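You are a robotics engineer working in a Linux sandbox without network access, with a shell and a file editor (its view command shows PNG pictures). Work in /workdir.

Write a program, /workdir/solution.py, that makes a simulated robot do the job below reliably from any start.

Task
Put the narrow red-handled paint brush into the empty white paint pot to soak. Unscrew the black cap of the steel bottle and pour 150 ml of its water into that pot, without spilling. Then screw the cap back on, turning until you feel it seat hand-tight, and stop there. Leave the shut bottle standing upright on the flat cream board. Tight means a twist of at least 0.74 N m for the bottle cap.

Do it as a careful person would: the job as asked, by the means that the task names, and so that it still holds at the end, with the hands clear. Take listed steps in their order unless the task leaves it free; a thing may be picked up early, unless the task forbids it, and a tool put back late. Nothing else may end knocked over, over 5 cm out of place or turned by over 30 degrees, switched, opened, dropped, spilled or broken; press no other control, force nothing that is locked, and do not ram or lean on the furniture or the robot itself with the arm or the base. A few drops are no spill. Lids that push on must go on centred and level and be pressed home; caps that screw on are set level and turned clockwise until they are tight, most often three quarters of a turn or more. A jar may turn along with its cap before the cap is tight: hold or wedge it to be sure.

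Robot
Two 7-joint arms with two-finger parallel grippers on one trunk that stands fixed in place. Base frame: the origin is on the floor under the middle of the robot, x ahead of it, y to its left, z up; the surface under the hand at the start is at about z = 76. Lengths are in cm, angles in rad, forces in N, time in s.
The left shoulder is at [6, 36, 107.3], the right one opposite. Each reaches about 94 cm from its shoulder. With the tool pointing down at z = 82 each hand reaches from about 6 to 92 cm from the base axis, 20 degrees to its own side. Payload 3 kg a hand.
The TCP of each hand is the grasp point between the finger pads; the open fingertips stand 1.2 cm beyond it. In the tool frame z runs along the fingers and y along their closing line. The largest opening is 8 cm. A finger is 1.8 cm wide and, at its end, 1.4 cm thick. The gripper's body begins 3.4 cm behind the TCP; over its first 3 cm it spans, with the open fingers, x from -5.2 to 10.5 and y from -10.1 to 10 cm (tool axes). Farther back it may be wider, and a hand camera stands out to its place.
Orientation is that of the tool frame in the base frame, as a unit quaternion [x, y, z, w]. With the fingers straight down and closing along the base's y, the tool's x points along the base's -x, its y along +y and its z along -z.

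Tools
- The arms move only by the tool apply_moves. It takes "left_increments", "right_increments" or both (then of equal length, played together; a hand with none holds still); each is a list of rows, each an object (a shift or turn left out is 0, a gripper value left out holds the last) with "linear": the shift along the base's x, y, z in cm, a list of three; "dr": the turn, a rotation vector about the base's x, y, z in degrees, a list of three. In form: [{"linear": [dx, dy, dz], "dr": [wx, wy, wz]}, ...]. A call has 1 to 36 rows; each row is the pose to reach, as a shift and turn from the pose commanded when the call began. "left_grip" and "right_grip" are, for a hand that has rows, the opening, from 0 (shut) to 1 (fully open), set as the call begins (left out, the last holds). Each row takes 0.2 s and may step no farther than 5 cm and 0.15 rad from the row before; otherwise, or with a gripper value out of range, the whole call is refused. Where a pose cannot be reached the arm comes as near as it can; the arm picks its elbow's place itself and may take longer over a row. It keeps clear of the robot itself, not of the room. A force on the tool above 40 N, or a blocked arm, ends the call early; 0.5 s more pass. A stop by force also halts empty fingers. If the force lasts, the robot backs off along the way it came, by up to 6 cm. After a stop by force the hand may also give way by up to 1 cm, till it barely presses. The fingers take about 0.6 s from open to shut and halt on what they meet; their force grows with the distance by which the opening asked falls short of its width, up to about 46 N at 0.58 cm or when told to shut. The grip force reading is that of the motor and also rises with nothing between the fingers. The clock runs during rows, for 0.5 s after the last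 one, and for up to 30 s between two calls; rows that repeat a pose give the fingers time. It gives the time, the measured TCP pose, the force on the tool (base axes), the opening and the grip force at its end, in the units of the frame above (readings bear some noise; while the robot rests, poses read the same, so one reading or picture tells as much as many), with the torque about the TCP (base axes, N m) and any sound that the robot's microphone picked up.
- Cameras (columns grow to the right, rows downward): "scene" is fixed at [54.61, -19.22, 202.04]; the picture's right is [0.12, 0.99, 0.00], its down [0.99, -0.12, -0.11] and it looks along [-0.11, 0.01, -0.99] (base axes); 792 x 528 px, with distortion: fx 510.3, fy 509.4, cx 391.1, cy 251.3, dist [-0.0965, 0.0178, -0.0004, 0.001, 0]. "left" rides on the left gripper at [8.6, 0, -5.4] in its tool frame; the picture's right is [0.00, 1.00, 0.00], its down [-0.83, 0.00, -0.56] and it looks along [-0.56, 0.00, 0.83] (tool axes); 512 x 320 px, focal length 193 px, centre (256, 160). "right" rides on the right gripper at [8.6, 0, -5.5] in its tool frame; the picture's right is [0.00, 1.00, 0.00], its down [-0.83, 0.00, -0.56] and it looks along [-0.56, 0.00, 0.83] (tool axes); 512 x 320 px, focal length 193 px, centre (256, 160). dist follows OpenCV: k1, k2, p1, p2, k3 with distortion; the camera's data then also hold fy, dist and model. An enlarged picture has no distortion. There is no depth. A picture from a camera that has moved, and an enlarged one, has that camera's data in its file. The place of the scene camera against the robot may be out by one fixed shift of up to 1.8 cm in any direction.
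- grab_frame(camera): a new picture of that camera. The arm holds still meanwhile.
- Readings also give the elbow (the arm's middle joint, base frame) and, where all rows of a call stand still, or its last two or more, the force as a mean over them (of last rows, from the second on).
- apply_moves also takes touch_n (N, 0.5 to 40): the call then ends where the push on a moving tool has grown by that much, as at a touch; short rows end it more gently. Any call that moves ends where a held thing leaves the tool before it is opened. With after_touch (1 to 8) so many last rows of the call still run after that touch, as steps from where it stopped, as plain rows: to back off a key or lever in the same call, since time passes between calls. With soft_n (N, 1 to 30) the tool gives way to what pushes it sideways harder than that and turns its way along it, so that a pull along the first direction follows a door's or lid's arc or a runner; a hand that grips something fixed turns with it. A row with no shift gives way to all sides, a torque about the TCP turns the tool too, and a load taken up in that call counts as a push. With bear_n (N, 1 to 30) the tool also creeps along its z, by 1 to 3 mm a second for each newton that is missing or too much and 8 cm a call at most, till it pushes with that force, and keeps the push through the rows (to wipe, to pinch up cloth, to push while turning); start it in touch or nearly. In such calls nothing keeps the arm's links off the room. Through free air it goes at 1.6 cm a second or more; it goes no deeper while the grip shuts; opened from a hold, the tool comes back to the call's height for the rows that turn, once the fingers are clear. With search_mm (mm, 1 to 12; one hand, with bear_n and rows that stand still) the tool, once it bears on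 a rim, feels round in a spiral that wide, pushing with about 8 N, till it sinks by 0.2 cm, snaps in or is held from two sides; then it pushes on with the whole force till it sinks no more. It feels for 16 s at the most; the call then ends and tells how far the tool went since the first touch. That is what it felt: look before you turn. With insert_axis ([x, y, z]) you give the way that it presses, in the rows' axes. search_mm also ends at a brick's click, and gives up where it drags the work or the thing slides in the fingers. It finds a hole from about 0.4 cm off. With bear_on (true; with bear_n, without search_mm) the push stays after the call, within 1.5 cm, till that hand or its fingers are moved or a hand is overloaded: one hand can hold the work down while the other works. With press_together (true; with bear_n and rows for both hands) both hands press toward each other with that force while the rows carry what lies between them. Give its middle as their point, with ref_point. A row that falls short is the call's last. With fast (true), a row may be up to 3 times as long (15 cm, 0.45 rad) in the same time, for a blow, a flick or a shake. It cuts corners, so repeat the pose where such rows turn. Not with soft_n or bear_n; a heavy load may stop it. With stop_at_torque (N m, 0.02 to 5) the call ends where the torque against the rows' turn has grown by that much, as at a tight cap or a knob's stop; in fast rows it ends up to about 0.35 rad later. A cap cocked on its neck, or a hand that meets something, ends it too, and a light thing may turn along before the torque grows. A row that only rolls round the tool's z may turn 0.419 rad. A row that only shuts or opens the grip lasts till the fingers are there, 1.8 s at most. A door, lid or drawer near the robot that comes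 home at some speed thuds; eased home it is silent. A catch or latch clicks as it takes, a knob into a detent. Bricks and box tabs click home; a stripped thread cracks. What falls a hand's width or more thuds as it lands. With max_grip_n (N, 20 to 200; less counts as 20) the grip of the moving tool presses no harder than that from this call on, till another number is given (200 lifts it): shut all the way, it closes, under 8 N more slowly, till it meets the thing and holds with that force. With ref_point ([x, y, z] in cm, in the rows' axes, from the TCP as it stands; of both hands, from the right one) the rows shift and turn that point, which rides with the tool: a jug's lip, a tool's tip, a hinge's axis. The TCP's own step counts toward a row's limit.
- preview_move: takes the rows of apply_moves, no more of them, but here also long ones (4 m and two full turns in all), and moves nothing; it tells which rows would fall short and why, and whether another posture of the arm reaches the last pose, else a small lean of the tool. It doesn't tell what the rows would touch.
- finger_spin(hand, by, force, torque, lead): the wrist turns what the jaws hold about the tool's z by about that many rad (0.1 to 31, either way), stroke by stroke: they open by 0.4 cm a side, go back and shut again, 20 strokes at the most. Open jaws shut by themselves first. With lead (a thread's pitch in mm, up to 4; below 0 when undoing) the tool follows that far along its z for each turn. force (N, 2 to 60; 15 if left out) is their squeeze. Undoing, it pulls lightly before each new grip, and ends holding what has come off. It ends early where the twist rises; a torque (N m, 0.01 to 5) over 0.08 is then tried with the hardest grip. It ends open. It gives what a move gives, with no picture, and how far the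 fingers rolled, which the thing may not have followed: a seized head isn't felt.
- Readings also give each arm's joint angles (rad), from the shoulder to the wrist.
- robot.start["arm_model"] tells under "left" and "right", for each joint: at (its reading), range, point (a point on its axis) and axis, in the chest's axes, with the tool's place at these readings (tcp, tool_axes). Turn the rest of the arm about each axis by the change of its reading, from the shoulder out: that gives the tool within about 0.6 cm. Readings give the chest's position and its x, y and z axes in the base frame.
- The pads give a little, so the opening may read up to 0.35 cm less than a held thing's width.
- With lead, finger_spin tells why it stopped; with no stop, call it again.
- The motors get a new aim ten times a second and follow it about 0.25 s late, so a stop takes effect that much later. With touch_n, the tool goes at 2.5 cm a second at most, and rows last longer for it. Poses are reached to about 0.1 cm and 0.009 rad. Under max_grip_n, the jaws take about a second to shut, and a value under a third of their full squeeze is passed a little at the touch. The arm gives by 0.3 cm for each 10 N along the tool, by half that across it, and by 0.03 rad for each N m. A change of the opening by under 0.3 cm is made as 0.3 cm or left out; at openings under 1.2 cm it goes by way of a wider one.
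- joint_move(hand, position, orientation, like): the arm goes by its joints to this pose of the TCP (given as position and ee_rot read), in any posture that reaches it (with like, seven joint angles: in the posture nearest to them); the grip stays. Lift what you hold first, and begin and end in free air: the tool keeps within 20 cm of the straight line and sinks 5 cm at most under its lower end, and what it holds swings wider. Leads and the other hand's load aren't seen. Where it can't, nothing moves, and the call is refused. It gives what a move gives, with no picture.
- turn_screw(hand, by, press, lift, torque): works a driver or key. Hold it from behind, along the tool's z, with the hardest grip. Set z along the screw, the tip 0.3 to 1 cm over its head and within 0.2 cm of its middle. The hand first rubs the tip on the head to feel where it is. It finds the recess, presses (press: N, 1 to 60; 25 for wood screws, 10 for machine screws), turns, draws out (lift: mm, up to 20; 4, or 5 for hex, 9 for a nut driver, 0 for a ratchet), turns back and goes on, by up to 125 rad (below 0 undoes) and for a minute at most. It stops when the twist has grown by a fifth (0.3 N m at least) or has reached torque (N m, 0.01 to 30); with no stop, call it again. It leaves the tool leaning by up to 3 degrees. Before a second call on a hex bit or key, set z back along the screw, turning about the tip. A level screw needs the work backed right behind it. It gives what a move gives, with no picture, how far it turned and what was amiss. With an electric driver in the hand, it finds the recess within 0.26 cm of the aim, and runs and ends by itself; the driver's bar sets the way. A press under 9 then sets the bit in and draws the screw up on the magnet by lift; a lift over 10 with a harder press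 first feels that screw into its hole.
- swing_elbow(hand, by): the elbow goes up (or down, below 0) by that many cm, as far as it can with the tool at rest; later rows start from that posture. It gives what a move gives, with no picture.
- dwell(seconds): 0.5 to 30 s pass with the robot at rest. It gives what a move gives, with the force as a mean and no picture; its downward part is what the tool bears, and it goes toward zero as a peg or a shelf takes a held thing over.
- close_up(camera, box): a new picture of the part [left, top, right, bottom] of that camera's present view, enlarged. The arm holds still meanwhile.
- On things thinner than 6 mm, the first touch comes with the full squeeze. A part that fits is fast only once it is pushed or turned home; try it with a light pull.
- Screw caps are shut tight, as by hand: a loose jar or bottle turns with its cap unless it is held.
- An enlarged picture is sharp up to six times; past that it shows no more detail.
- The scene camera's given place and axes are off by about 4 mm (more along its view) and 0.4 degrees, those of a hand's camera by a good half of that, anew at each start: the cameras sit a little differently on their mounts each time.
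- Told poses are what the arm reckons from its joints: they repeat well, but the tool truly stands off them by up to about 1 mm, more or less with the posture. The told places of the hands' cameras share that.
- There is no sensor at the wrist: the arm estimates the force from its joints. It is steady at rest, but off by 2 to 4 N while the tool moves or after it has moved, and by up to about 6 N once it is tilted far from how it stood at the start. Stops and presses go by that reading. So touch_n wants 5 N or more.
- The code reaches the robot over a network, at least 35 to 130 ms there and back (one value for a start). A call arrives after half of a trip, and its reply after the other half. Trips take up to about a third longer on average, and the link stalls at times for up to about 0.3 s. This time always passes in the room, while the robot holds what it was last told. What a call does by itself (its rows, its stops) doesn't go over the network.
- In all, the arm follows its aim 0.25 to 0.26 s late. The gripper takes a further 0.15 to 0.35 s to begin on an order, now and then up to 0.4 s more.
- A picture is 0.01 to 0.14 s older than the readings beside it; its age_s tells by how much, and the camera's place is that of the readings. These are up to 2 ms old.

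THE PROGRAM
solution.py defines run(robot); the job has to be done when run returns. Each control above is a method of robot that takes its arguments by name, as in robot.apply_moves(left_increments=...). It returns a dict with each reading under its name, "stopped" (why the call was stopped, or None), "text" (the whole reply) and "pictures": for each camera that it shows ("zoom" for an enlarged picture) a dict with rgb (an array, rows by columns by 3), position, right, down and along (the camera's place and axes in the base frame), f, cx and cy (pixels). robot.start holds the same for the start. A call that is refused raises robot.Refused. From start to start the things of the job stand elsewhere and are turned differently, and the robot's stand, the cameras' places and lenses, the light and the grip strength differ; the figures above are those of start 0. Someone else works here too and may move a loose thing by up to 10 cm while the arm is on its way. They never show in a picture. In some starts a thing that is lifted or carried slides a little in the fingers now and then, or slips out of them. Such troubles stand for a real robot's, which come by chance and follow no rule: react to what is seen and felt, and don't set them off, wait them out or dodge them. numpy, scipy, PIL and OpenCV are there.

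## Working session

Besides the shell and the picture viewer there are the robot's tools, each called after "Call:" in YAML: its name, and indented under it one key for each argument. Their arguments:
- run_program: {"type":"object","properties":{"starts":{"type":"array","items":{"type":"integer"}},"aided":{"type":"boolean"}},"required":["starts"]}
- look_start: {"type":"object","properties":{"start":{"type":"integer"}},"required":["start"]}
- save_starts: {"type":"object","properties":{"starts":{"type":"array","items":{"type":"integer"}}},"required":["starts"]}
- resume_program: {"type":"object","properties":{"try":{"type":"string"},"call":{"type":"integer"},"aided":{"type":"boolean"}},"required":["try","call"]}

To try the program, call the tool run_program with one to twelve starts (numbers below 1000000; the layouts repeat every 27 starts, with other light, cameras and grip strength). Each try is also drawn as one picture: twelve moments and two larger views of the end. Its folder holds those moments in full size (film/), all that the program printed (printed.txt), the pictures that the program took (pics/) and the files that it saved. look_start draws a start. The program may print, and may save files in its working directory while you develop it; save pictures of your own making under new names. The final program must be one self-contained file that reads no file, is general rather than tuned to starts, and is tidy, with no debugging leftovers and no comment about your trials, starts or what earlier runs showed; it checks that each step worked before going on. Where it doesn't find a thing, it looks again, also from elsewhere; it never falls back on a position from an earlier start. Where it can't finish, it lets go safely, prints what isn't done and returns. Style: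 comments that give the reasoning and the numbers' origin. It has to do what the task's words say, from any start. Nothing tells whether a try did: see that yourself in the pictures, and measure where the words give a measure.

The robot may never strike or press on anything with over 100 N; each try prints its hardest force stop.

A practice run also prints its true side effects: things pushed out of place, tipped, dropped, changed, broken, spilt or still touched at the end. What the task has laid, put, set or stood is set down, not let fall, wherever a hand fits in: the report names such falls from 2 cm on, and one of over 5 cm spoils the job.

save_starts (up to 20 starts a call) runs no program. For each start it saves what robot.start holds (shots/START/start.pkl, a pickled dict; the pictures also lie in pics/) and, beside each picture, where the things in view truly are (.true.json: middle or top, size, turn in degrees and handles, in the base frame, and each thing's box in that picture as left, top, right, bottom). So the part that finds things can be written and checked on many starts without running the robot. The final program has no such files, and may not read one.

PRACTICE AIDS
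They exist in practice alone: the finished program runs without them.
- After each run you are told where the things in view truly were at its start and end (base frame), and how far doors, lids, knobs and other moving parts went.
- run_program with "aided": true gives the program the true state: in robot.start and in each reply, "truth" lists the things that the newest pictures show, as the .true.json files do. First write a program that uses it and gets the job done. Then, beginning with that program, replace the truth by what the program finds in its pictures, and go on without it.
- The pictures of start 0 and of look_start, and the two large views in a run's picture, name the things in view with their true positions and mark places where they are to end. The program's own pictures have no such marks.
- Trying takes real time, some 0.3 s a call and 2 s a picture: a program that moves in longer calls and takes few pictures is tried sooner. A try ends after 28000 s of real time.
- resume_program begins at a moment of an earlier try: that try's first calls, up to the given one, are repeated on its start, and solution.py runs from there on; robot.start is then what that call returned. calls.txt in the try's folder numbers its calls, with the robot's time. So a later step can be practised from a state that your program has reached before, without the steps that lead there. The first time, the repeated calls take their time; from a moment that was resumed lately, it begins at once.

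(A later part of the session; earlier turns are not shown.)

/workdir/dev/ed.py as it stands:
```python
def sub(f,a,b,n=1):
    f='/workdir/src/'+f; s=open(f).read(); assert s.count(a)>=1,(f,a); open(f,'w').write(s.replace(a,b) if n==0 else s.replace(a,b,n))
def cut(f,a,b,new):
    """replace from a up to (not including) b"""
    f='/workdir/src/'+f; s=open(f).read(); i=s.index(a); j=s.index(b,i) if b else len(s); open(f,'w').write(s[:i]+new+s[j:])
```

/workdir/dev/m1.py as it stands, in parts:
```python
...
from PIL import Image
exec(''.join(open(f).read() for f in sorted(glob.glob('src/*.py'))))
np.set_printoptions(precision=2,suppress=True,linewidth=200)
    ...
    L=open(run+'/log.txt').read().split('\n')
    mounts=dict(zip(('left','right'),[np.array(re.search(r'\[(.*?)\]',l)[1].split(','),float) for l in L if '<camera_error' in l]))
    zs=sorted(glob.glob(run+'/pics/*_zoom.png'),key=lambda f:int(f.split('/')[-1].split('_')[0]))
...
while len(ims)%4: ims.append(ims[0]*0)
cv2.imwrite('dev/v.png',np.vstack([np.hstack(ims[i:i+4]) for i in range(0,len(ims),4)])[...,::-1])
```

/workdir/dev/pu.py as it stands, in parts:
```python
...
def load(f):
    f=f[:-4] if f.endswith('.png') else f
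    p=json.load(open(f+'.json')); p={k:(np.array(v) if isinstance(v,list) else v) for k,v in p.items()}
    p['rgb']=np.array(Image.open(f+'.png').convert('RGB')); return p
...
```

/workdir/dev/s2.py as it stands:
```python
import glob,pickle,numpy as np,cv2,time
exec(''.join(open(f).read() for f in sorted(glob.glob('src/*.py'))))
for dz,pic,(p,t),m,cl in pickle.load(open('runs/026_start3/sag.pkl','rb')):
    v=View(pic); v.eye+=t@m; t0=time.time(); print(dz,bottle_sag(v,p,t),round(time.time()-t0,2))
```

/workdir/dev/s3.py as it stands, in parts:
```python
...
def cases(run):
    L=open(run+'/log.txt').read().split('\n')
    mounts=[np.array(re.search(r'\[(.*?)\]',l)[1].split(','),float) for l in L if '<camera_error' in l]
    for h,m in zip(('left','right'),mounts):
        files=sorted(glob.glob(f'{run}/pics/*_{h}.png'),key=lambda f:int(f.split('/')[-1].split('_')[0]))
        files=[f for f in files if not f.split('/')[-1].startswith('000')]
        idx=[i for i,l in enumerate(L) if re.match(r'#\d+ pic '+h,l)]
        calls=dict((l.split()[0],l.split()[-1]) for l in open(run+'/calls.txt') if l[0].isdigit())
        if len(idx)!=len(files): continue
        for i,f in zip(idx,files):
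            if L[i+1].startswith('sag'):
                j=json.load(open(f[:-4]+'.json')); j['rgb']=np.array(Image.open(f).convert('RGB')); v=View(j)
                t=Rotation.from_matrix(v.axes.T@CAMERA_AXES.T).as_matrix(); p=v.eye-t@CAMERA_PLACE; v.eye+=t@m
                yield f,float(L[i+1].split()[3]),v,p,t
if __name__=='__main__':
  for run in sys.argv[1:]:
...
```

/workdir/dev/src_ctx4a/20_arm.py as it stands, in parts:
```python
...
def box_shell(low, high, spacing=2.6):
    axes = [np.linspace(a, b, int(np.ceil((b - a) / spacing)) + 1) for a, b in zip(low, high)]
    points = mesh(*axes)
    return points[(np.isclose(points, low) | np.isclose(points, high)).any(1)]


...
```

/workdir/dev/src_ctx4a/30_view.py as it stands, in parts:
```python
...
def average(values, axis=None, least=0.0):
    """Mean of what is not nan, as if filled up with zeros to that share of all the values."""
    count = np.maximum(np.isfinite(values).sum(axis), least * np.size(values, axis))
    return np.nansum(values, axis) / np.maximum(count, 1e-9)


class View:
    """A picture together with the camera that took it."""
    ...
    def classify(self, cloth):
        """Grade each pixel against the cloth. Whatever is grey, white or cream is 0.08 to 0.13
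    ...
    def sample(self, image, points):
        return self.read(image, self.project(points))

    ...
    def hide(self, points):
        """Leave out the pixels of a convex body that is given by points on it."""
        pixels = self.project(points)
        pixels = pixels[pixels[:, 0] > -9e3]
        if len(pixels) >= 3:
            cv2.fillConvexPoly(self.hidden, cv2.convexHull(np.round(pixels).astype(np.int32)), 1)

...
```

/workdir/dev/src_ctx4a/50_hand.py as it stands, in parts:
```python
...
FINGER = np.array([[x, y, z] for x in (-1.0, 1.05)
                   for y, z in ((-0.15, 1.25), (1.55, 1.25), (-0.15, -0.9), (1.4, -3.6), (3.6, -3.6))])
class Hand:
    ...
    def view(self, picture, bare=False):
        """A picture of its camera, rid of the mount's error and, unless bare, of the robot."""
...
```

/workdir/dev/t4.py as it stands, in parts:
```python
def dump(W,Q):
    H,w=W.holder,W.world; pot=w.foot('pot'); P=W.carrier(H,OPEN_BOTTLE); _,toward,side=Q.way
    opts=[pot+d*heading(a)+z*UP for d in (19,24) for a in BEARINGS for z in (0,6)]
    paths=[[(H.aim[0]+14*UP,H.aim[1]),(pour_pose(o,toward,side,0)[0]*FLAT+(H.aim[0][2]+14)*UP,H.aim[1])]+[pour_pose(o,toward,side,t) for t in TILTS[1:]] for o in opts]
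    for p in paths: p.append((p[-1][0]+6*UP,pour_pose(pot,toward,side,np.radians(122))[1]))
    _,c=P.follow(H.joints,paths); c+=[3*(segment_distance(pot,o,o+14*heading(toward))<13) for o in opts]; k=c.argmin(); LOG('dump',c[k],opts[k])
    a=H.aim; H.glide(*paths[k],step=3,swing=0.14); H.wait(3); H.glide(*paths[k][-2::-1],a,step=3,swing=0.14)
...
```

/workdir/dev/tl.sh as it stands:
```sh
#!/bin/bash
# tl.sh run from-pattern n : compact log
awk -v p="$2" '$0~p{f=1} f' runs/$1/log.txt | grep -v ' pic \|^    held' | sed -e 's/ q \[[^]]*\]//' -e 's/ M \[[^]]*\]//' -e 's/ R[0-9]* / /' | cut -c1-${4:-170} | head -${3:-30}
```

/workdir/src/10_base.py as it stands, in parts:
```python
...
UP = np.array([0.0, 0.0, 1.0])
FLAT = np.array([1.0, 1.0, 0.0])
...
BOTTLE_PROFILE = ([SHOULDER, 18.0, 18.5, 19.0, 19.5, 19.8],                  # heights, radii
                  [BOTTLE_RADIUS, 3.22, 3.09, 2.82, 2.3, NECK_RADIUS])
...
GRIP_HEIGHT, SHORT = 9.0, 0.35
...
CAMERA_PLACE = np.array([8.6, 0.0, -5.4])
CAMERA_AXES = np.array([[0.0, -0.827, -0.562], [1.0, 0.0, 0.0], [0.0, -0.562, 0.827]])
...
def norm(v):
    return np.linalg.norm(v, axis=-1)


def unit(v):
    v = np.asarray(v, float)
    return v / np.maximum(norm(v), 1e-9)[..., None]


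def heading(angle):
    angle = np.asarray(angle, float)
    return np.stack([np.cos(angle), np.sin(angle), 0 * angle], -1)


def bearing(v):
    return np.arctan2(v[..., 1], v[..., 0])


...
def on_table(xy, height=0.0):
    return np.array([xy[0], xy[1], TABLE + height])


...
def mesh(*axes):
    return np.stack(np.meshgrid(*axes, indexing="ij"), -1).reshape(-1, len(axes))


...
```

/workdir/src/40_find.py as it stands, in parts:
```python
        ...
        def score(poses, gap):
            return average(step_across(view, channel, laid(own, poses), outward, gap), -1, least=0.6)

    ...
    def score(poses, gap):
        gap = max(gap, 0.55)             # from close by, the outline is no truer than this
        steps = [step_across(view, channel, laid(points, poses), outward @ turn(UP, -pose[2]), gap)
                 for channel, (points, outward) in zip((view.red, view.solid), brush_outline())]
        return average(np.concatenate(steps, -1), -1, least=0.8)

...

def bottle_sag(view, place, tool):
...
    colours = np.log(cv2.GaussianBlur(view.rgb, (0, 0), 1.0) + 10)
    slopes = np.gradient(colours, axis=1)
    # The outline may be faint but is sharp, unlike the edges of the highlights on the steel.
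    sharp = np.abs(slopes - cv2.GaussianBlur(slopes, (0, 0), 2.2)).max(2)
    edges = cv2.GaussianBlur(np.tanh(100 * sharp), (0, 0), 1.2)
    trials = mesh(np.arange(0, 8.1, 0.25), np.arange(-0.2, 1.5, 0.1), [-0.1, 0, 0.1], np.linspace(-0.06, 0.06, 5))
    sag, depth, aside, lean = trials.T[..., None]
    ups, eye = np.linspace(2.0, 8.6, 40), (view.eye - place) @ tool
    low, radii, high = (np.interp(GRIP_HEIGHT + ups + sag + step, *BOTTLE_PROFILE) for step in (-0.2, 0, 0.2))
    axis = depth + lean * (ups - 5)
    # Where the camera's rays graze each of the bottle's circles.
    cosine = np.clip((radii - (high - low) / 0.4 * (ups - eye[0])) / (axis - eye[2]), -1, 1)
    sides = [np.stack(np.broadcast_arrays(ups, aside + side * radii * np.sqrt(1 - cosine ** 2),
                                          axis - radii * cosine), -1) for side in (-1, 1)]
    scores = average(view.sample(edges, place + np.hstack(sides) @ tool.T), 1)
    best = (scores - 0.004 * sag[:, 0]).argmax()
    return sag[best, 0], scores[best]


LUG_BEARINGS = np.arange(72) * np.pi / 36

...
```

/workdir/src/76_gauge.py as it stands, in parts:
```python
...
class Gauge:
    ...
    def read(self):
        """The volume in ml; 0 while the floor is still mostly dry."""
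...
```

```bash
cd /workdir; for s in 17 26; do grep '^cap\|^mouth\|^slide\|^turned\|^tighten\|^stayed' runs/029_start$s/log.txt | cut -c1-120; done; dev/tl.sh 029_start24 'STATE brush' 22 190;  dev/tl.sh 029_start25 'STATE brush' 24 190
```

```text
cap [0.07 0.03 0.  ] [-0.07 -0.19  0.  ] [0.8 0.8] 60 1.1 [0.1 0. ]
cap [ 0.1  -0.15  0.  ] [0.09 0.22 0.  ] [0.82 0.77] 45 1.5 [0.1  0.08]
cap [ 0.07 -0.16  0.  ] [0.05 0.24 0.  ] [0.71 0.79] 225 1.1 [0.07 0.07]
stayed [-0.   -0.01  0.01] 0.9888888888888889 0.9888888888888889
mouth [ 0.05 -0.3   0.16] [-0.08 -0.25  0.12] [0.71 0.75]
slide [ 0.01  0.   -0.  ] [0.   0.37 0.  ] 0.8787762996883016
cap seat [0.04 0.05 1.19]
cap search [-0.18 -0.06  0.01]
tighten 0 -0.0 [0.16 0.  ] 100.07 [-1.   1.8  4.6]
cap [ 0.05 -0.29  0.  ] [-0.05 -0.21  0.  ] [0.76 0.73] 225 1.1 [0.09 0.04]
tighten 1 0.33 [-0.41 -0.29] 99.54 [ 2.1 -1.1  0.3]
tighten 1 0.24 [0.55 0.59] 99.54 [ 1.  -0.6  1. ]
tighten 1 0.15 [0.86 0.81] 99.54 [0.9 1.4 1.5]
tighten 1 0.06 [1.11 1.02] 99.53 [ 1.7 -0.3  0.4]
turned 6.226527063402509
cap [-0.02  0.16  0.  ] [-0.07 -0.28  0.  ] [0.76 0.82] 60 1.2 [ 0.01 -0.03]
cap [-0.06  0.48  0.  ] [0.  0.3 0. ] [0.91 0.74] 90 1.4 [ 0.07 -0.04]
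cap [-0.08  0.45  0.  ] [-0.06  0.28  0.  ] [0.87 0.81] 60 1.1 [ 0.05 -0.06]
stayed [ 0.   -0.01  0.01] 0.9888888888888889 0.9444444444444444
mouth [-0.04  0.13  0.04] [ 0.03 -0.33  0.02] [0.77 0.79]
slide [-0.2   0.    0.24] [0.   0.18 0.  ] 0.8375282299971111
cap seat [-0.08 -0.1   1.06]
cap search [ 0.08 -0.04 -0.06]
tighten 0 -0.0 [0.31 0.42] 100.07 [-0.5 -1.7  5.8]
tighten 0 -0.09 [0.26 0.24] 100.06 [-1.1  0.2  8.5]
tighten 0 -0.18 [0.13 0.32] 100.06 [-0.1 -1.6  3.6]
tighten 0 -0.27 [0.1  0.35] 100.05 [ 0.9 -0.7  5.9]
cap [-0.01  0.16  0.  ] [ 0.01 -0.33  0.  ] [0.78 0.82] 60 1.2 [ 0.01 -0.02]
tighten 1 3.05 [-0.07  0.1 ] 99.95 [-0.3  2.8  2.3]
tighten 1 0.56 [-0.72 -0.46] 99.82 [ 0.5 -0.3  2.2]
tighten 1 0.47 [0.61 0.56] 99.81 [-0.4 -2.   2.8]
tighten 1 0.38 [0.83 0.84] 99.81 [-1.7 -1.2  3.2]
tighten 1 0.29 [1.22 1.12] 99.8 [ 0.2 -2.3  2. ]
turned 5.990000369124491
STATE brush 36
  find bottle 1 [28.1   9.11  0.  ] 0.59 err [-0.1  -0.69] 
  find pot 1 [58.63 38.22  0.  ] 0.75 err [-0.17 -0.28] 
  <plan_hold 9.7s None
  <plan_hold 5.3s (right, (5.934119456780721), ([ 1.57, 0.59, -0.3 , 2.18, -1.41, 1.46, -0.4 ]))
#39 joint t79.5 r [40.73, -14.97, 108.14] F [-0.1, 0.4, -2.0] w 8.0 
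#40 joint t81.2 r [34.7, -2.43, 89.03] F [1.2, -0.9, 0.0] w 8.0 
  find bottle 1 [28.36  9.1   0.  ] 0.37 err [ 0.16 -0.7 ] 
  find bottle 2 [28.16  9.89  0.  ] 0.53 err [-0.04  0.09] 
  find bottle 3 [28.28  9.11  0.  ] 0.45 err [ 0.08 -0.69] 
#44 apply t82.8 r [34.72, -2.48, 89.04] F [1.3, -0.9, 0.0] w 8.0 
  <take 0.6s False
  <take_for 7.8s False
#45 joint t84.6 r [42.33, -16.4, 109.04] F [1.2, -1.0, -1.2] w 8.0 
#46 joint t86.3 r [36.98, -35.3, 127.86] F [-0.9, -0.1, -1.6] w 8.0 
  find bottle 1 [28.09 10.    0.  ] 0.57 err [-0.11  0.2 ] 
  find pot 1 [58.62 38.19  0.  ] 0.74 err [-0.18 -0.31] 
  <plan_hold 6.1s (right, (2.443460952792061), ([-0.1 , 0.75, 0.57, 2.05, 0.93, 1.5 , 0.56]))
#49 joint t94.6 r [46.75, -17.73, 106.38] F [-0.8, -0.4, -0.7] w 8.0 
#50 joint t96.5 r [38.35, 1.44, 89.02] F [1.0, -0.6, -0.1] w 8.0 
  find bottle 1 [28.19  9.48  0.  ] 0.34 err [-0.01 -0.32] 
  find bottle 2 [28.13  9.6   0.  ] 0.51 err [-0.07 -0.2 ] 
STATE brush 39
  find bottle 1 [65.29 -8.72  0.  ] 0.8 err [0.49 0.08] 
  find pot 1 [54.59 22.01  0.  ] 0.66 err [-0.41 -0.09] 
  <plan_hold 4.8s (right, (5.934119456780721), ([ 1.58, 0.67, -0.65, 2.23, -1.62, 1.15, -0.31]))
#42 joint t65.1 r [34.43, -33.06, 116.3] F [0.1, -0.3, 0.7] w 7.99 
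#43 joint t66.7 r [44.77, -30.05, 101.81] F [1.5, -2.1, -1.3] w 7.99 
#44 joint t68.4 r [49.84, -17.32, 89.6] F [0.6, -0.5, -1.6] w 7.99 
#45 joint t70.3 r [52.82, -4.21, 89.0] F [-0.1, 0.2, -2.1] w 7.99 
  find bottle 1 [63.95 -8.37  0.  ] 0.23 err [-0.85  0.43] 
  find bottle 2 [65.03 -8.96  0.  ] 0.45 err [ 0.23 -0.16] 
  find bottle 3 [65.14 -9.05  0.  ] 0.53 err [ 0.34 -0.25] 
#49 apply t72.8 r [52.69, -4.12, 89.0] F [0.3, -0.2, -2.2] w 7.99 
  <take 0.7s False
#50 joint t74.0 r [49.98, -15.82, 90.11] F [1.3, -0.2, -1.5] w 7.99 
#51 joint t75.7 r [44.85, -29.37, 102.58] F [1.7, -1.5, -1.2] w 7.99 
#52 joint t77.3 r [33.93, -33.26, 116.01] F [0.0, -0.7, -0.8] w 7.99 
#53 joint t78.7 r [31.02, -35.26, 127.82] F [1.7, 1.5, -0.2] w 7.99 
  find bottle 1 [65.27 -8.64  0.  ] 0.8 err [0.47 0.16] 
  find pot 1 [54.63 22.06  0.  ] 0.66 err [-0.37 -0.04] 
  <plan_hold 4.4s (right, (5.934119456780721), ([ 1.58, 0.67, -0.65, 2.23, -1.62, 1.15, -0.31]))
#56 joint t84.7 r [34.51, -32.38, 116.46] F [1.5, -0.5, -0.2] w 7.99 
#57 joint t86.3 r [44.9, -29.2, 101.99] F [1.3, -2.1, 0.2] w 7.99 
#58 joint t87.9 r [49.81, -16.79, 89.86] F [0.8, -0.8, -3.2] w 7.99 
#59 joint t89.1 r [52.76, -4.06, 89.01] F [1.4, -0.6, -2.6] w 7.99 
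```

```bash
cd /workdir; cat > dev/b1.py <<'E'
import glob,pickle,numpy as np,cv2,time,re,json,sys
from PIL import Image
exec(''.join(open(f).read() for f in sorted(glob.glob('src/*.py'))))
np.set_printoptions(precision=2,suppress=True,linewidth=200)
def cases(run,thing='bottle'):
    """single hand-camera pictures followed by a find of the thing"""
    L=open(run+'/log.txt').read().split('\n')
    mounts=[np.array(re.search(r'\[(.*?)\]',l)[1].split(','),float) for l in L if '<camera_error' in l]
    try: S=pickle.load(open(run+'/brush.pkl','rb'))
    except Exception: return
    for k,(h,m) in enumerate(zip(('left','right'),mounts)):
        files=sorted(glob.glob(f'{run}/pics/*_{h}.png'),key=lambda f:int(f.split('/')[-1].split('_')[0]))
        files=[f for f in files if not f.split('/')[-1].startswith('000')]
        idx=[i for i,l in enumerate(L) if re.match(r'#\d+ pic '+h,l)]
        # drop close-ups: match on order with the zoom files
        allf=sorted([f for f in glob.glob(f'{run}/pics/*.png') if not f.split('/')[-1].startswith('000')],key=lambda f:int(f.split('/')[-1].split('_')[0]))
        alli=[i for i,l in enumerate(L) if re.match(r'#\d+ pic ',l)]
        if len(allf)!=len(alli): continue
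        for i,f in zip(alli,allf):
            if f.endswith(h+'.png') and L[i+1].startswith(f'  find {thing} 1 ') and 'err' in L[i+1]:
                a,b=[np.array(x.split(),float) for x in re.findall(r'\[(.*?)\]',L[i+1])]
                j=json.load(open(f[:-4]+'.json')); j['rgb']=np.array(Image.open(f).convert('RGB')); v=View(j)
                t=Rotation.from_matrix(v.axes.T@CAMERA_AXES.T).as_matrix(); p=v.eye-t@CAMERA_PLACE; v.eye+=t@m
                for side in (-1,1): v.hide(p+(FINGER+[0,4,0])*[1,side,1]@t.T)
                v.hide(p+box_shell([-3,-10,-3.7],[1.8,10,-3.6],20)@t.T)
                yield f,v.classify(S['hands'][k]['cloth']),np.r_[a[:2]-b,0],float(re.search(r'\] (\S+) err',L[i+1])[1])
if __name__=='__main__':
    C=[c for run in sorted(glob.glob('runs/02[0-9]_*')) for c in cases(run) if c[1].eye[2]<105]
    pickle.dump([(f,vars(v),t,s) for f,v,t,s in C],open('dev/side.pkl','wb'))
    print(len(C),np.sort([c[3] for c in C]))
    seen=set(); ims=[]
    for f,v,t,s in sorted(C,key=lambda c:c[3]):
        key=(f.split('/')[1][4:],round(norm((v.eye-t)[:2])/4))
        if key in seen: continue
        seen.add(key); im=(255*(v.rgb/255)**0.75).astype(np.uint8).copy(); cv2.putText(im,f[5:]+f' {s}',(3,14),0,0.5,(255,255,0)); ims.append(cv2.resize(im,(400,250)))
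    cv2.imwrite('dev/v.png',np.vstack([np.hstack(ims[i:i+4]) for i in range(0,12,4)])[...,::-1])
E
python3 dev/b1.py
```

```text
105 [0.15 0.17 0.22 0.22 0.23 0.23 0.24 0.24 0.26 0.27 0.27 0.28 0.28 0.29 0.3  0.32 0.33 0.34 0.34 0.34 0.35 0.36 0.36 0.37 0.37 0.38 0.39 0.39 0.4  0.4  0.4  0.4  0.41 0.43 0.45 0.46 0.47 0.47 0.47
 0.48 0.48 0.49 0.5  0.5  0.5  0.51 0.51 0.51 0.52 0.54 0.54 0.55 0.55 0.55 0.56 0.57 0.57 0.57 0.58 0.58 0.58 0.59 0.59 0.59 0.59 0.6  0.6  0.6  0.6  0.6  0.61 0.62 0.62 0.62 0.62 0.63 0.63 0.63
 0.64 0.64 0.64 0.65 0.65 0.65 0.66 0.67 0.67 0.67 0.67 0.67 0.68 0.69 0.7  0.71 0.71 0.71 0.73 0.73 0.74 0.74 0.74 0.77 0.78 0.78 0.81]
```

View /workdir/dev/v.png

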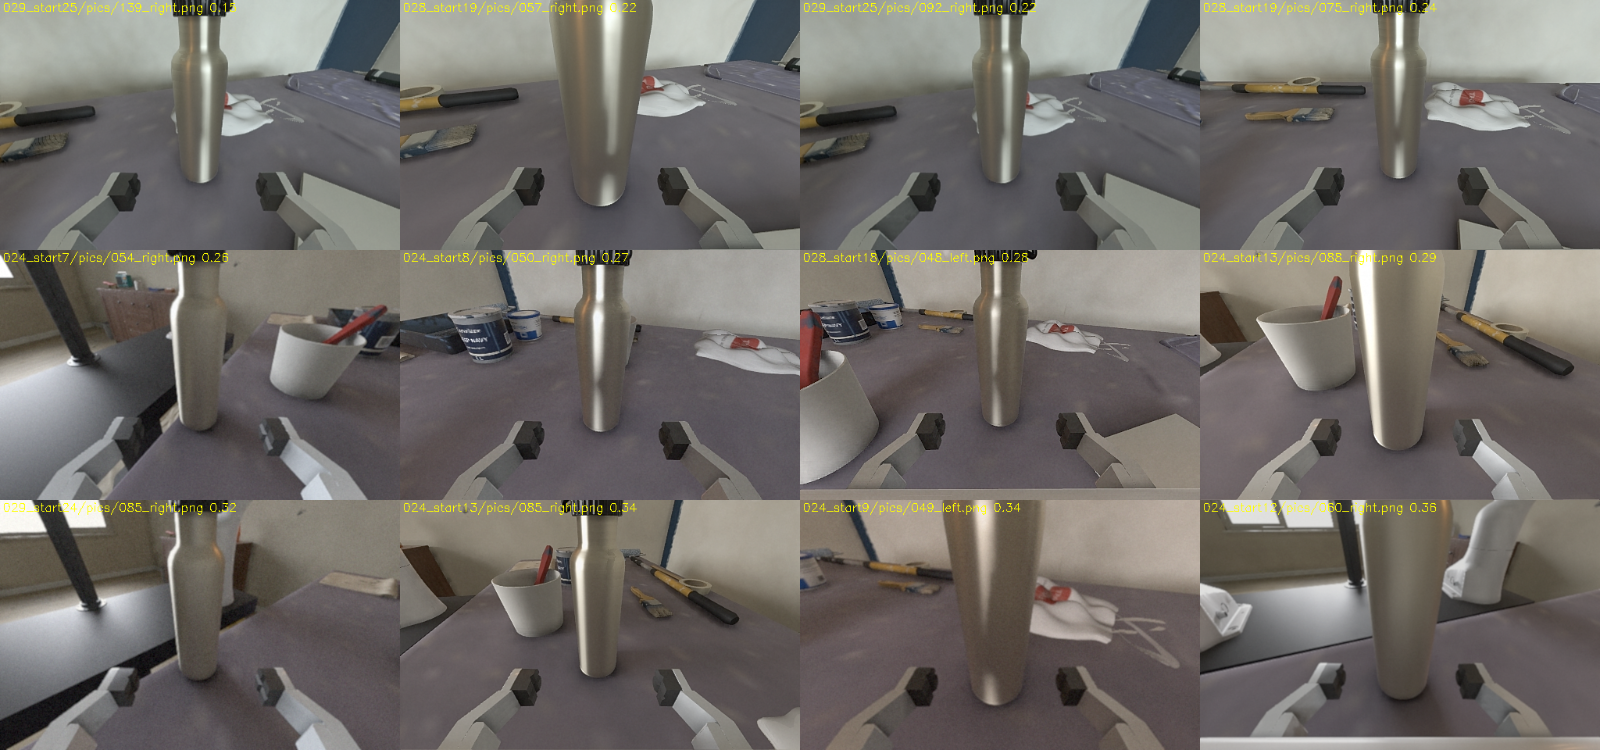

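```bash
cd /workdir; python3 - <<'E'
exec(open('/workdir/dev/ed.py').read())
cut('40_find.py','def bottle_sag(','LUG_BEARINGS = ','''def bottle_scores(view, centres, heights, up):
    """How well trial bottles fit a picture from close by, in which the bottle is upright. Each is
    given by points on its axis and by their heights over its foot, a multiple of five of them.

    Against the room the outline may be faint, but it is sharp, unlike the highlights on the steel,
    and it runs on for five points and more, unlike the picture's grain."""
    slopes = np.gradient(np.log(cv2.GaussianBlur(view.rgb, (0, 0), 1.2) + 10), axis=1)
    sharp = slopes - cv2.GaussianBlur(slopes, (0, 0), 2.5)
    low, radii, high = (np.interp(heights + step, *BOTTLE_PROFILE)[..., None] for step in (-0.2, 0, 0.2))
    above = ((view.eye - centres) @ up)[..., None]
    level = view.eye - centres - above * up
    # Where the camera's rays graze each of the bottle's circles.
    cosine = np.clip((radii + (high - low) / 0.4 * above) / norm(level)[..., None], -1, 1)
    front, side = radii * cosine * unit(level), radii * np.sqrt(1 - cosine ** 2) * np.cross(up, unit(level))
    steps = view.sample(sharp, np.hstack([centres + front - side, centres + front + side]))
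    steps = np.abs(steps.reshape(len(centres), -1, 5, 3).mean(2)).max(2)
    return average(steps / (steps + 0.006), 1, least=0.3)


def bottle_ahead(view, foot):
    """The foot of the bottle that the open hand is about to take, and the fit's score."""
    ahead, heights = unit((foot - view.eye) * FLAT), np.linspace(1.0, 21.5, 60)
    ways = np.array([ahead, np.cross(UP, ahead)]) * norm((foot - view.eye) * FLAT) / 193
    for steps in ((np.arange(-30, 31, 3.0), np.arange(-36, 36.5, 1.0)), (np.arange(-4, 4.5), np.arange(-1.5, 2, 0.5))):
        feet = foot + mesh(*steps) @ ways                  # across, the steps are pixels
        scores = bottle_scores(view, feet[:, None] + heights[:, None] * UP, heights, UP)
        foot = feet[scores.argmax()]
    return foot, scores.max()


def bottle_sag(view, place, tool):
    """How far the held bottle has slid down in the fingers, and the fit's score. Well gripped,
    it has its shoulder just above the picture of the hand's camera; sliding, it brings it in."""
    trials = mesh(np.arange(0, 8.1, 0.25), np.arange(-0.3, 1.4, 0.06), [-0.08, 0, 0.08], np.linspace(-0.06, 0.06, 5))
    sag, depth, aside, lean = trials.T[..., None]
    ups = np.linspace(2.0, 8.6, 40)
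    centres = np.stack(np.broadcast_arrays(ups, aside, depth + lean * (ups - 5)), -1)
    scores = bottle_scores(view, place + centres @ tool.T, GRIP_HEIGHT + ups + sag, tool[:, 0])
    best = (scores - 0.008 * sag[:, 0]).argmax()
    return sag[best, 0], scores[best]


''')
E
cat > dev/b2.py <<'E'
import glob,pickle,numpy as np,cv2,time
exec(''.join(open(f).read() for f in sorted(glob.glob('src/*.py'))))
np.set_printoptions(precision=2,suppress=True,linewidth=220)
rnd=np.random.default_rng(0); R=[]; t0=time.time()
for f,d,t,s in pickle.load(open('dev/side.pkl','rb')):
    v=View.__new__(View); vars(v).update(d); t=on_table(t); a=unit((t-v.eye)*FLAT); b=np.cross(UP,a)
    p,sc=bottle_ahead(v,t+rnd.uniform(-1,1,3)*FLAT)
    fs=[bottle_ahead(v,t+o)[1] for o in (4*b,-4*b,7*b+3*a,-9*b,7*a,-4.5*a)]
    R.append([norm((t-v.eye)[:2]),(p-t)@a,(p-t)@b,sc,max(fs)])
    if abs(R[-1][1])>0.6 or abs(R[-1][2])>0.35 or sc<0.5: print(f,np.array(R[-1]))
R=np.array(R); print(time.time()-t0,len(R))
for m in (R[:,0]>15,R[:,0]<=15): print(m.sum(),'mean',R[m].mean(0),'sd',R[m].std(0),'true',np.sort(R[m,3])[:8],'false',np.sort(R[m,4])[-8:])
E
python3 dev/b2.py;  python3 dev/s3.py runs/027_start{3,7,16} runs/028_start{4,19,20} | cut -c1-220; python3 dev/s2.py | cut -c1-80 | tail -4
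```

```text
runs/023_start5/pics/045_right.png [19.16  1.12 -0.15  0.8   0.79]
runs/024_start12/pics/057_right.png [18.94  0.65 -0.13  0.83  0.81]
runs/024_start13/pics/085_right.png [18.94  0.96 -0.08  0.86  0.81]
runs/027_start16/pics/053_right.png [18.37  2.22 -0.67  0.84  0.78]
runs/027_start16/pics/201_right.png [18.14  1.95 -0.67  0.83  0.77]
runs/027_start16/pics/237_right.png [18.48  2.12 -0.64  0.84  0.82]
runs/027_start7/pics/072_right.png [18.5  -0.68  0.19  0.85  0.85]
runs/028_start17/pics/045_right.png [18.79  1.16 -0.36  0.82  0.78]
runs/028_start18/pics/252_right.png [18.89  3.03 -0.58  0.83  0.83]
runs/028_start23/pics/081_right.png [18.8   2.51 -0.62  0.85  0.85]
runs/029_start17/pics/045_right.png [18.71  1.14 -0.27  0.82  0.78]
53.62525701522827 105
58 mean [18.54  0.28 -0.01  0.83  0.81] sd [0.43 0.74 0.24 0.03 0.03] true [0.74 0.76 0.77 0.79 0.79 0.79 0.79 0.8 ] false [0.85 0.85 0.85 0.85 0.85 0.86 0.87 0.89]
47 mean [12.62  0.02  0.05  0.82  0.75] sd [0.49 0.14 0.15 0.03 0.04] true [0.75 0.76 0.78 0.78 0.78 0.79 0.79 0.79] false [0.78 0.78 0.79 0.79 0.8  0.8  0.83 0.83]
027_start3 err [0.3, 0.8, 0.1, 0.1, 0.1, 0.0, -0.0, 0.0, 0.1, 0.0, 0.1, 0.1, -0.0, 0.3, 0.0, 0.3] score 0.74 0.89
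027_start7 err [0.0, 0.0, 0.3, 0.2, 0.3, 0.3, -0.0, 0.2, 0.2, 0.3, 0.3, -0.2, 0.0, 0.0, 0.1, 0.1, 0.0, 0.2] score 0.7 0.89
027_start16 err [1.2, -0.0, 0.8, 0.0, -0.1, -0.0, -0.1, -0.0, 1.2, -0.0, 0.0, 0.0, -0.0, 0.1, 0.1, 1.3, 0.1, 0.3, 0.2, 0.3, 0.3, 0.0] score 0.6 0.79
028_start4 err [-0.0, -0.1, -0.1, 1.0, -0.1, -0.1, -0.1, -0.1, -0.1, 1.1, 0.0, -0.1, -0.0, -0.1, -0.0, -0.0, 0.0, 0.1, 0.1, 0.0, 0.1, 0.1, 0.0, 0.1] score 0.7 0.8
028_start19 err [-0.2, 0.1, 0.1, 0.1, -0.0, 0.0, 0.0, 0.0, 0.0, 0.0, 0.1, 0.1, -0.0, 0.0, -0.0, -0.0, 0.0, 0.0, 0.1, 0.0, -0.4, -0.3] score 0.76 0.88
028_start20 err [0.0, 0.6, 0.0, 0.1, -0.0, 0.2, 0.2, 0.2, 0.2, 0.1, 0.1, 0.1, 0.3, 0.1] score 0.69 0.87
1 (np.float64(0.0), np.float64(0.8847135305404663)) 0.38
2 (np.float64(1.75), np.float64(0.8776087760925293)) 0.4
3 (np.float64(3.0), np.float64(0.864549994468689)) 0.36
4 (np.float64(4.0), np.float64(0.8447958827018738)) 0.37
```

```bash
cd /workdir; python3 - <<'E'
exec(open('/workdir/dev/ed.py').read())
cut('40_find.py','def bottle_scores(','def bottle_sag(','''def sharp_edges(view, axis):
    """Near 1 where the picture steps sharply along an axis, however faintly. That is how the
    steel bottle's outline shows against the room, unlike the soft edges of its highlights."""
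    colours = np.log(cv2.GaussianBlur(view.rgb, (0, 0), 1.1) + 10)
    slopes = np.abs(np.gradient(colours, axis=axis)).max(2)
    around = cv2.GaussianBlur(slopes, (0, 0), 3.0)
    return cv2.GaussianBlur(np.clip((slopes - around) / (0.6 * around + 0.003), 0, 1), (0, 0), 0.8)


def bottle_sides(eye, centres, heights, up):
    """Both sides of the outline of trial bottles, each given by points on its axis and by their
    heights over its foot: the points at which the camera's rays graze the bottle's circles."""
    low, radii, high = (np.interp(heights + step, *BOTTLE_PROFILE)[..., None] for step in (-0.2, 0, 0.2))
    above = ((eye - centres) @ up)[..., None]
    level = eye - centres - above * up
    cosine = np.clip((radii + (high - low) / 0.4 * above) / norm(level)[..., None], -1, 1)
    front, side = radii * cosine * unit(level), radii * np.sqrt(1 - cosine ** 2) * np.cross(up, unit(level))
    return np.hstack([centres + front - side, centres + front + side])


def bottle_ahead(view, foot):
    """The foot of the bottle that the open hand is about to take, and the fit's score."""
    upright, level = sharp_edges(view, 1), sharp_edges(view, 0)
    ahead, heights = unit((foot - view.eye) * FLAT), np.linspace(0.5, 21.5, 43)
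    rim = 3.1 * heading(bearing(ahead) + np.linspace(2.3, 4.0, 14)) + 0.1 * UP       # of its foot
    ways = np.array([ahead, np.cross(UP, ahead)]) * norm((foot - view.eye) * FLAT) / view.focal[0]
    for steps in ((np.arange(-30, 31, 2), np.arange(-36, 37)), (np.arange(-3, 4), np.arange(-2, 3) / 2)):
        feet = (foot + mesh(*steps) @ ways)[:, None]                  # across, the steps are pixels
        sides = view.sample(upright, bottle_sides(view.eye, feet + heights[:, None] * UP, heights, UP))
        parts = [average(part, 1) for part in (*np.hsplit(sides, 2), view.sample(level, feet + rim))]
        scores = np.prod(parts, 0) ** (1 / 3)
        foot = feet[scores.argmax(), 0]
    return foot, scores.max()


''')
sub('40_find.py','''    scores = bottle_scores(view, place + centres @ tool.T, GRIP_HEIGHT + ups + sag, tool[:, 0])
''','''    sides = bottle_sides(view.eye, place + centres @ tool.T, GRIP_HEIGHT + ups + sag, tool[:, 0])
    scores = average(view.sample(sharp_edges(view, 1), sides), 1)
''')
sub('40_find.py','scores - 0.008 * sag','scores - 0.004 * sag')
E
sed -i 's/or sc<0.5/or sc<0.3/' dev/b2.py; python3 dev/b2.py;  python3 dev/s3.py runs/027_start{3,7,16} runs/028_start{4,19,20} | cut -c1-220; python3 dev/s2.py | cut -c1-80 | tail -4
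```

```text
runs/028_start18/pics/252_right.png [18.89  2.44 -0.53  0.46  0.44]
59.16904902458191 105
58 mean [18.54  0.16  0.03  0.59  0.45] sd [0.43 0.34 0.17 0.05 0.08] true [0.46 0.46 0.51 0.51 0.51 0.52 0.52 0.52] false [0.57 0.58 0.59 0.6  0.6  0.61 0.62 0.7 ]
47 mean [12.62  0.05  0.06  0.64  0.37] sd [0.49 0.12 0.15 0.04 0.05] true [0.57 0.57 0.57 0.58 0.59 0.59 0.59 0.6 ] false [0.41 0.41 0.42 0.42 0.44 0.45 0.46 0.57]
027_start3 err [0.5, 0.1, 0.1, 0.1, 0.1, 0.0, -0.0, 0.0, 0.1, 0.0, 0.1, 0.1, -0.0, 0.3, 0.2, 0.0] score 0.52 0.64
027_start7 err [0.0, 0.0, 0.3, -0.5, 0.0, 0.0, -0.0, -0.0, -0.0, -0.5, -0.4, 0.1, -0.2, 0.0, 0.1, 0.1, 0.0, 0.2] score 0.46 0.62
027_start16 err [-0.0, -0.0, 0.0, 0.0, -0.1, -0.0, -0.1, -0.0, 0.0, -0.3, 0.0, -0.2, -0.0, 0.1, 0.1, 0.1, 0.1, 0.0, 0.0, 0.0, 0.1, 0.0] score 0.41 0.55
028_start4 err [-0.0, -0.1, -0.1, -0.0, -0.1, 0.2, 0.2, 0.4, 0.4, 0.3, 0.3, 0.4, -0.0, 0.2, 0.2, 0.2, 0.3, 0.3, 0.6, 0.0, 0.1, 0.6, 0.0, 0.6] score 0.49 0.64
028_start19 err [-0.2, -0.1, -0.1, -0.1, -0.0, 0.0, 0.0, 0.0, 0.0, 0.0, 0.1, 0.1, -0.0, 0.3, 0.2, 0.2, 0.3, 0.0, 0.1, 0.0, -0.4, -0.3] score 0.48 0.73
028_start20 err [0.3, 1.1, 0.0, 0.1, -0.0, 0.0, -0.0, -0.8, -1.6, 0.1, 0.1, 0.1, 0.1, 0.1] score 0.45 0.53
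1 (np.float64(1.0), np.float64(0.6897232532501221)) 0.33
2 (np.float64(1.75), np.float64(0.6559436798095704)) 0.33
3 (np.float64(3.0), np.float64(0.6550646781921386)) 0.33
4 (np.float64(4.0), np.float64(0.5345386981964111)) 0.33
```

```bash
cd /workdir; for r in runs/02[89]_*; do echo -n "${r:5} "; grep '^sag' $r/log.txt | awk '{printf "%s/%.1f ",$2,$4}'; echo; done | cut -c1-230
```

```text
028_start17 0.0/-0.1 0.0/-0.0 0.0/-0.0 0.0/-0.0 0.25/-0.0 0.5/-0.1 0.0/-0.1 0.0/-0.1 0.0/-0.0 0.25/0.0 0.25/-0.0 0.0/0.0 0.0/0.0 
028_start18 0.0/0.1 0.0/0.0 0.0/0.0 0.0/-0.0 0.0/0.0 0.0/0.0 0.0/0.1 0.0/0.1 0.0/0.1 0.25/-0.0 0.0/-0.1 0.25/-0.1 0.0/-0.1 0.0/-0.1 
028_start19 3.5/3.7 3.5/3.6 3.5/3.6 3.5/3.6 0.0/0.0 0.0/-0.0 0.75/-0.0 0.0/-0.0 0.0/-0.0 0.25/-0.0 0.0/-0.1 0.0/-0.1 0.0/0.1 0.0/-0.0 0.25/0.0 0.0/0.0 0.0/-0.0 0.0/-0.0 0.0/-0.1 0.25/-0.0 0.0/0.4 0.25/0.3 
028_start20 0.25/-0.0 0.5/-0.1 0.25/-0.0 0.0/-0.1 0.5/0.5 1.25/1.2 1.75/1.5 1.75/1.6 2.25/2.1 0.0/-0.1 0.25/-0.1 0.0/-0.1 0.0/-0.1 0.0/-0.1 
028_start21 0.0/-0.0 0.25/-0.0 0.25/-0.0 0.25/-0.1 0.5/-0.0 0.75/0.3 0.25/0.4 0.25/0.4 0.75/0.4 0.25/0.3 0.75/0.3 0.5/0.3 0.25/0.4 0.75/0.3 
028_start22 4.0/4.1 4.25/4.1 4.25/4.2 4.25/4.2 0.0/-0.1 0.0/0.1 0.25/-0.0 0.0/0.1 0.0/-0.0 0.0/-0.0 0.0/0.1 0.25/0.2 0.0/-0.0 0.0/-0.0 0.0/-0.0 0.0/0.0 0.0/0.0 0.25/-0.0 0.0/0.1 0.25/0.0 0.25/-0.0 0.0/-0.0 0.0/0.1 0.25/0.1 
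028_start23 0.0/-0.1 0.0/-0.1 0.0/-0.1 0.5/-0.0 0.0/-0.1 0.0/-0.0 0.75/-0.0 0.75/-0.1 0.5/-0.0 0.0/-0.0 0.0/-0.0 0.0/-0.0 0.0/0.0 0.0/0.0 
028_start4 0.0/0.0 0.0/0.1 0.0/0.1 0.0/0.1 0.0/0.1 0.0/0.1 0.0/0.1 0.0/0.1 0.0/0.1 0.0/-0.1 0.0/-0.0 0.0/0.1 0.0/0.0 0.0/0.1 0.25/0.0 0.0/0.1 0.0/-0.1 0.0/-0.1 0.0/-0.1 0.0/-0.0 0.0/-0.1 0.0/-0.1 0.0/-0.0 0.0/-0.1 
029_start17 0.0/-0.0 0.0/-0.0 0.0/0.0 0.0/0.0 0.25/0.0 0.0/-0.0 0.0/0.0 0.0/-0.0 0.0/0.0 0.0/0.0 0.0/-0.0 0.0/0.0 0.0/0.0 0.0/-0.1 0.0/-0.1 0.25/-0.1 0.25/-0.1 0.0/-0.0 
029_start24 
029_start25 
029_start26 0.0/0.1 0.5/0.1 0.0/0.3 0.25/0.3 0.5/0.3 0.5/0.3 0.5/0.4 0.0/0.3 0.0/0.4 1.0/1.0 1.5/1.4 1.5/1.4 1.5/1.4 0.0/-0.1 0.0/-0.0 0.5/0.2 0.5/0.2 0.75/0.6 
```

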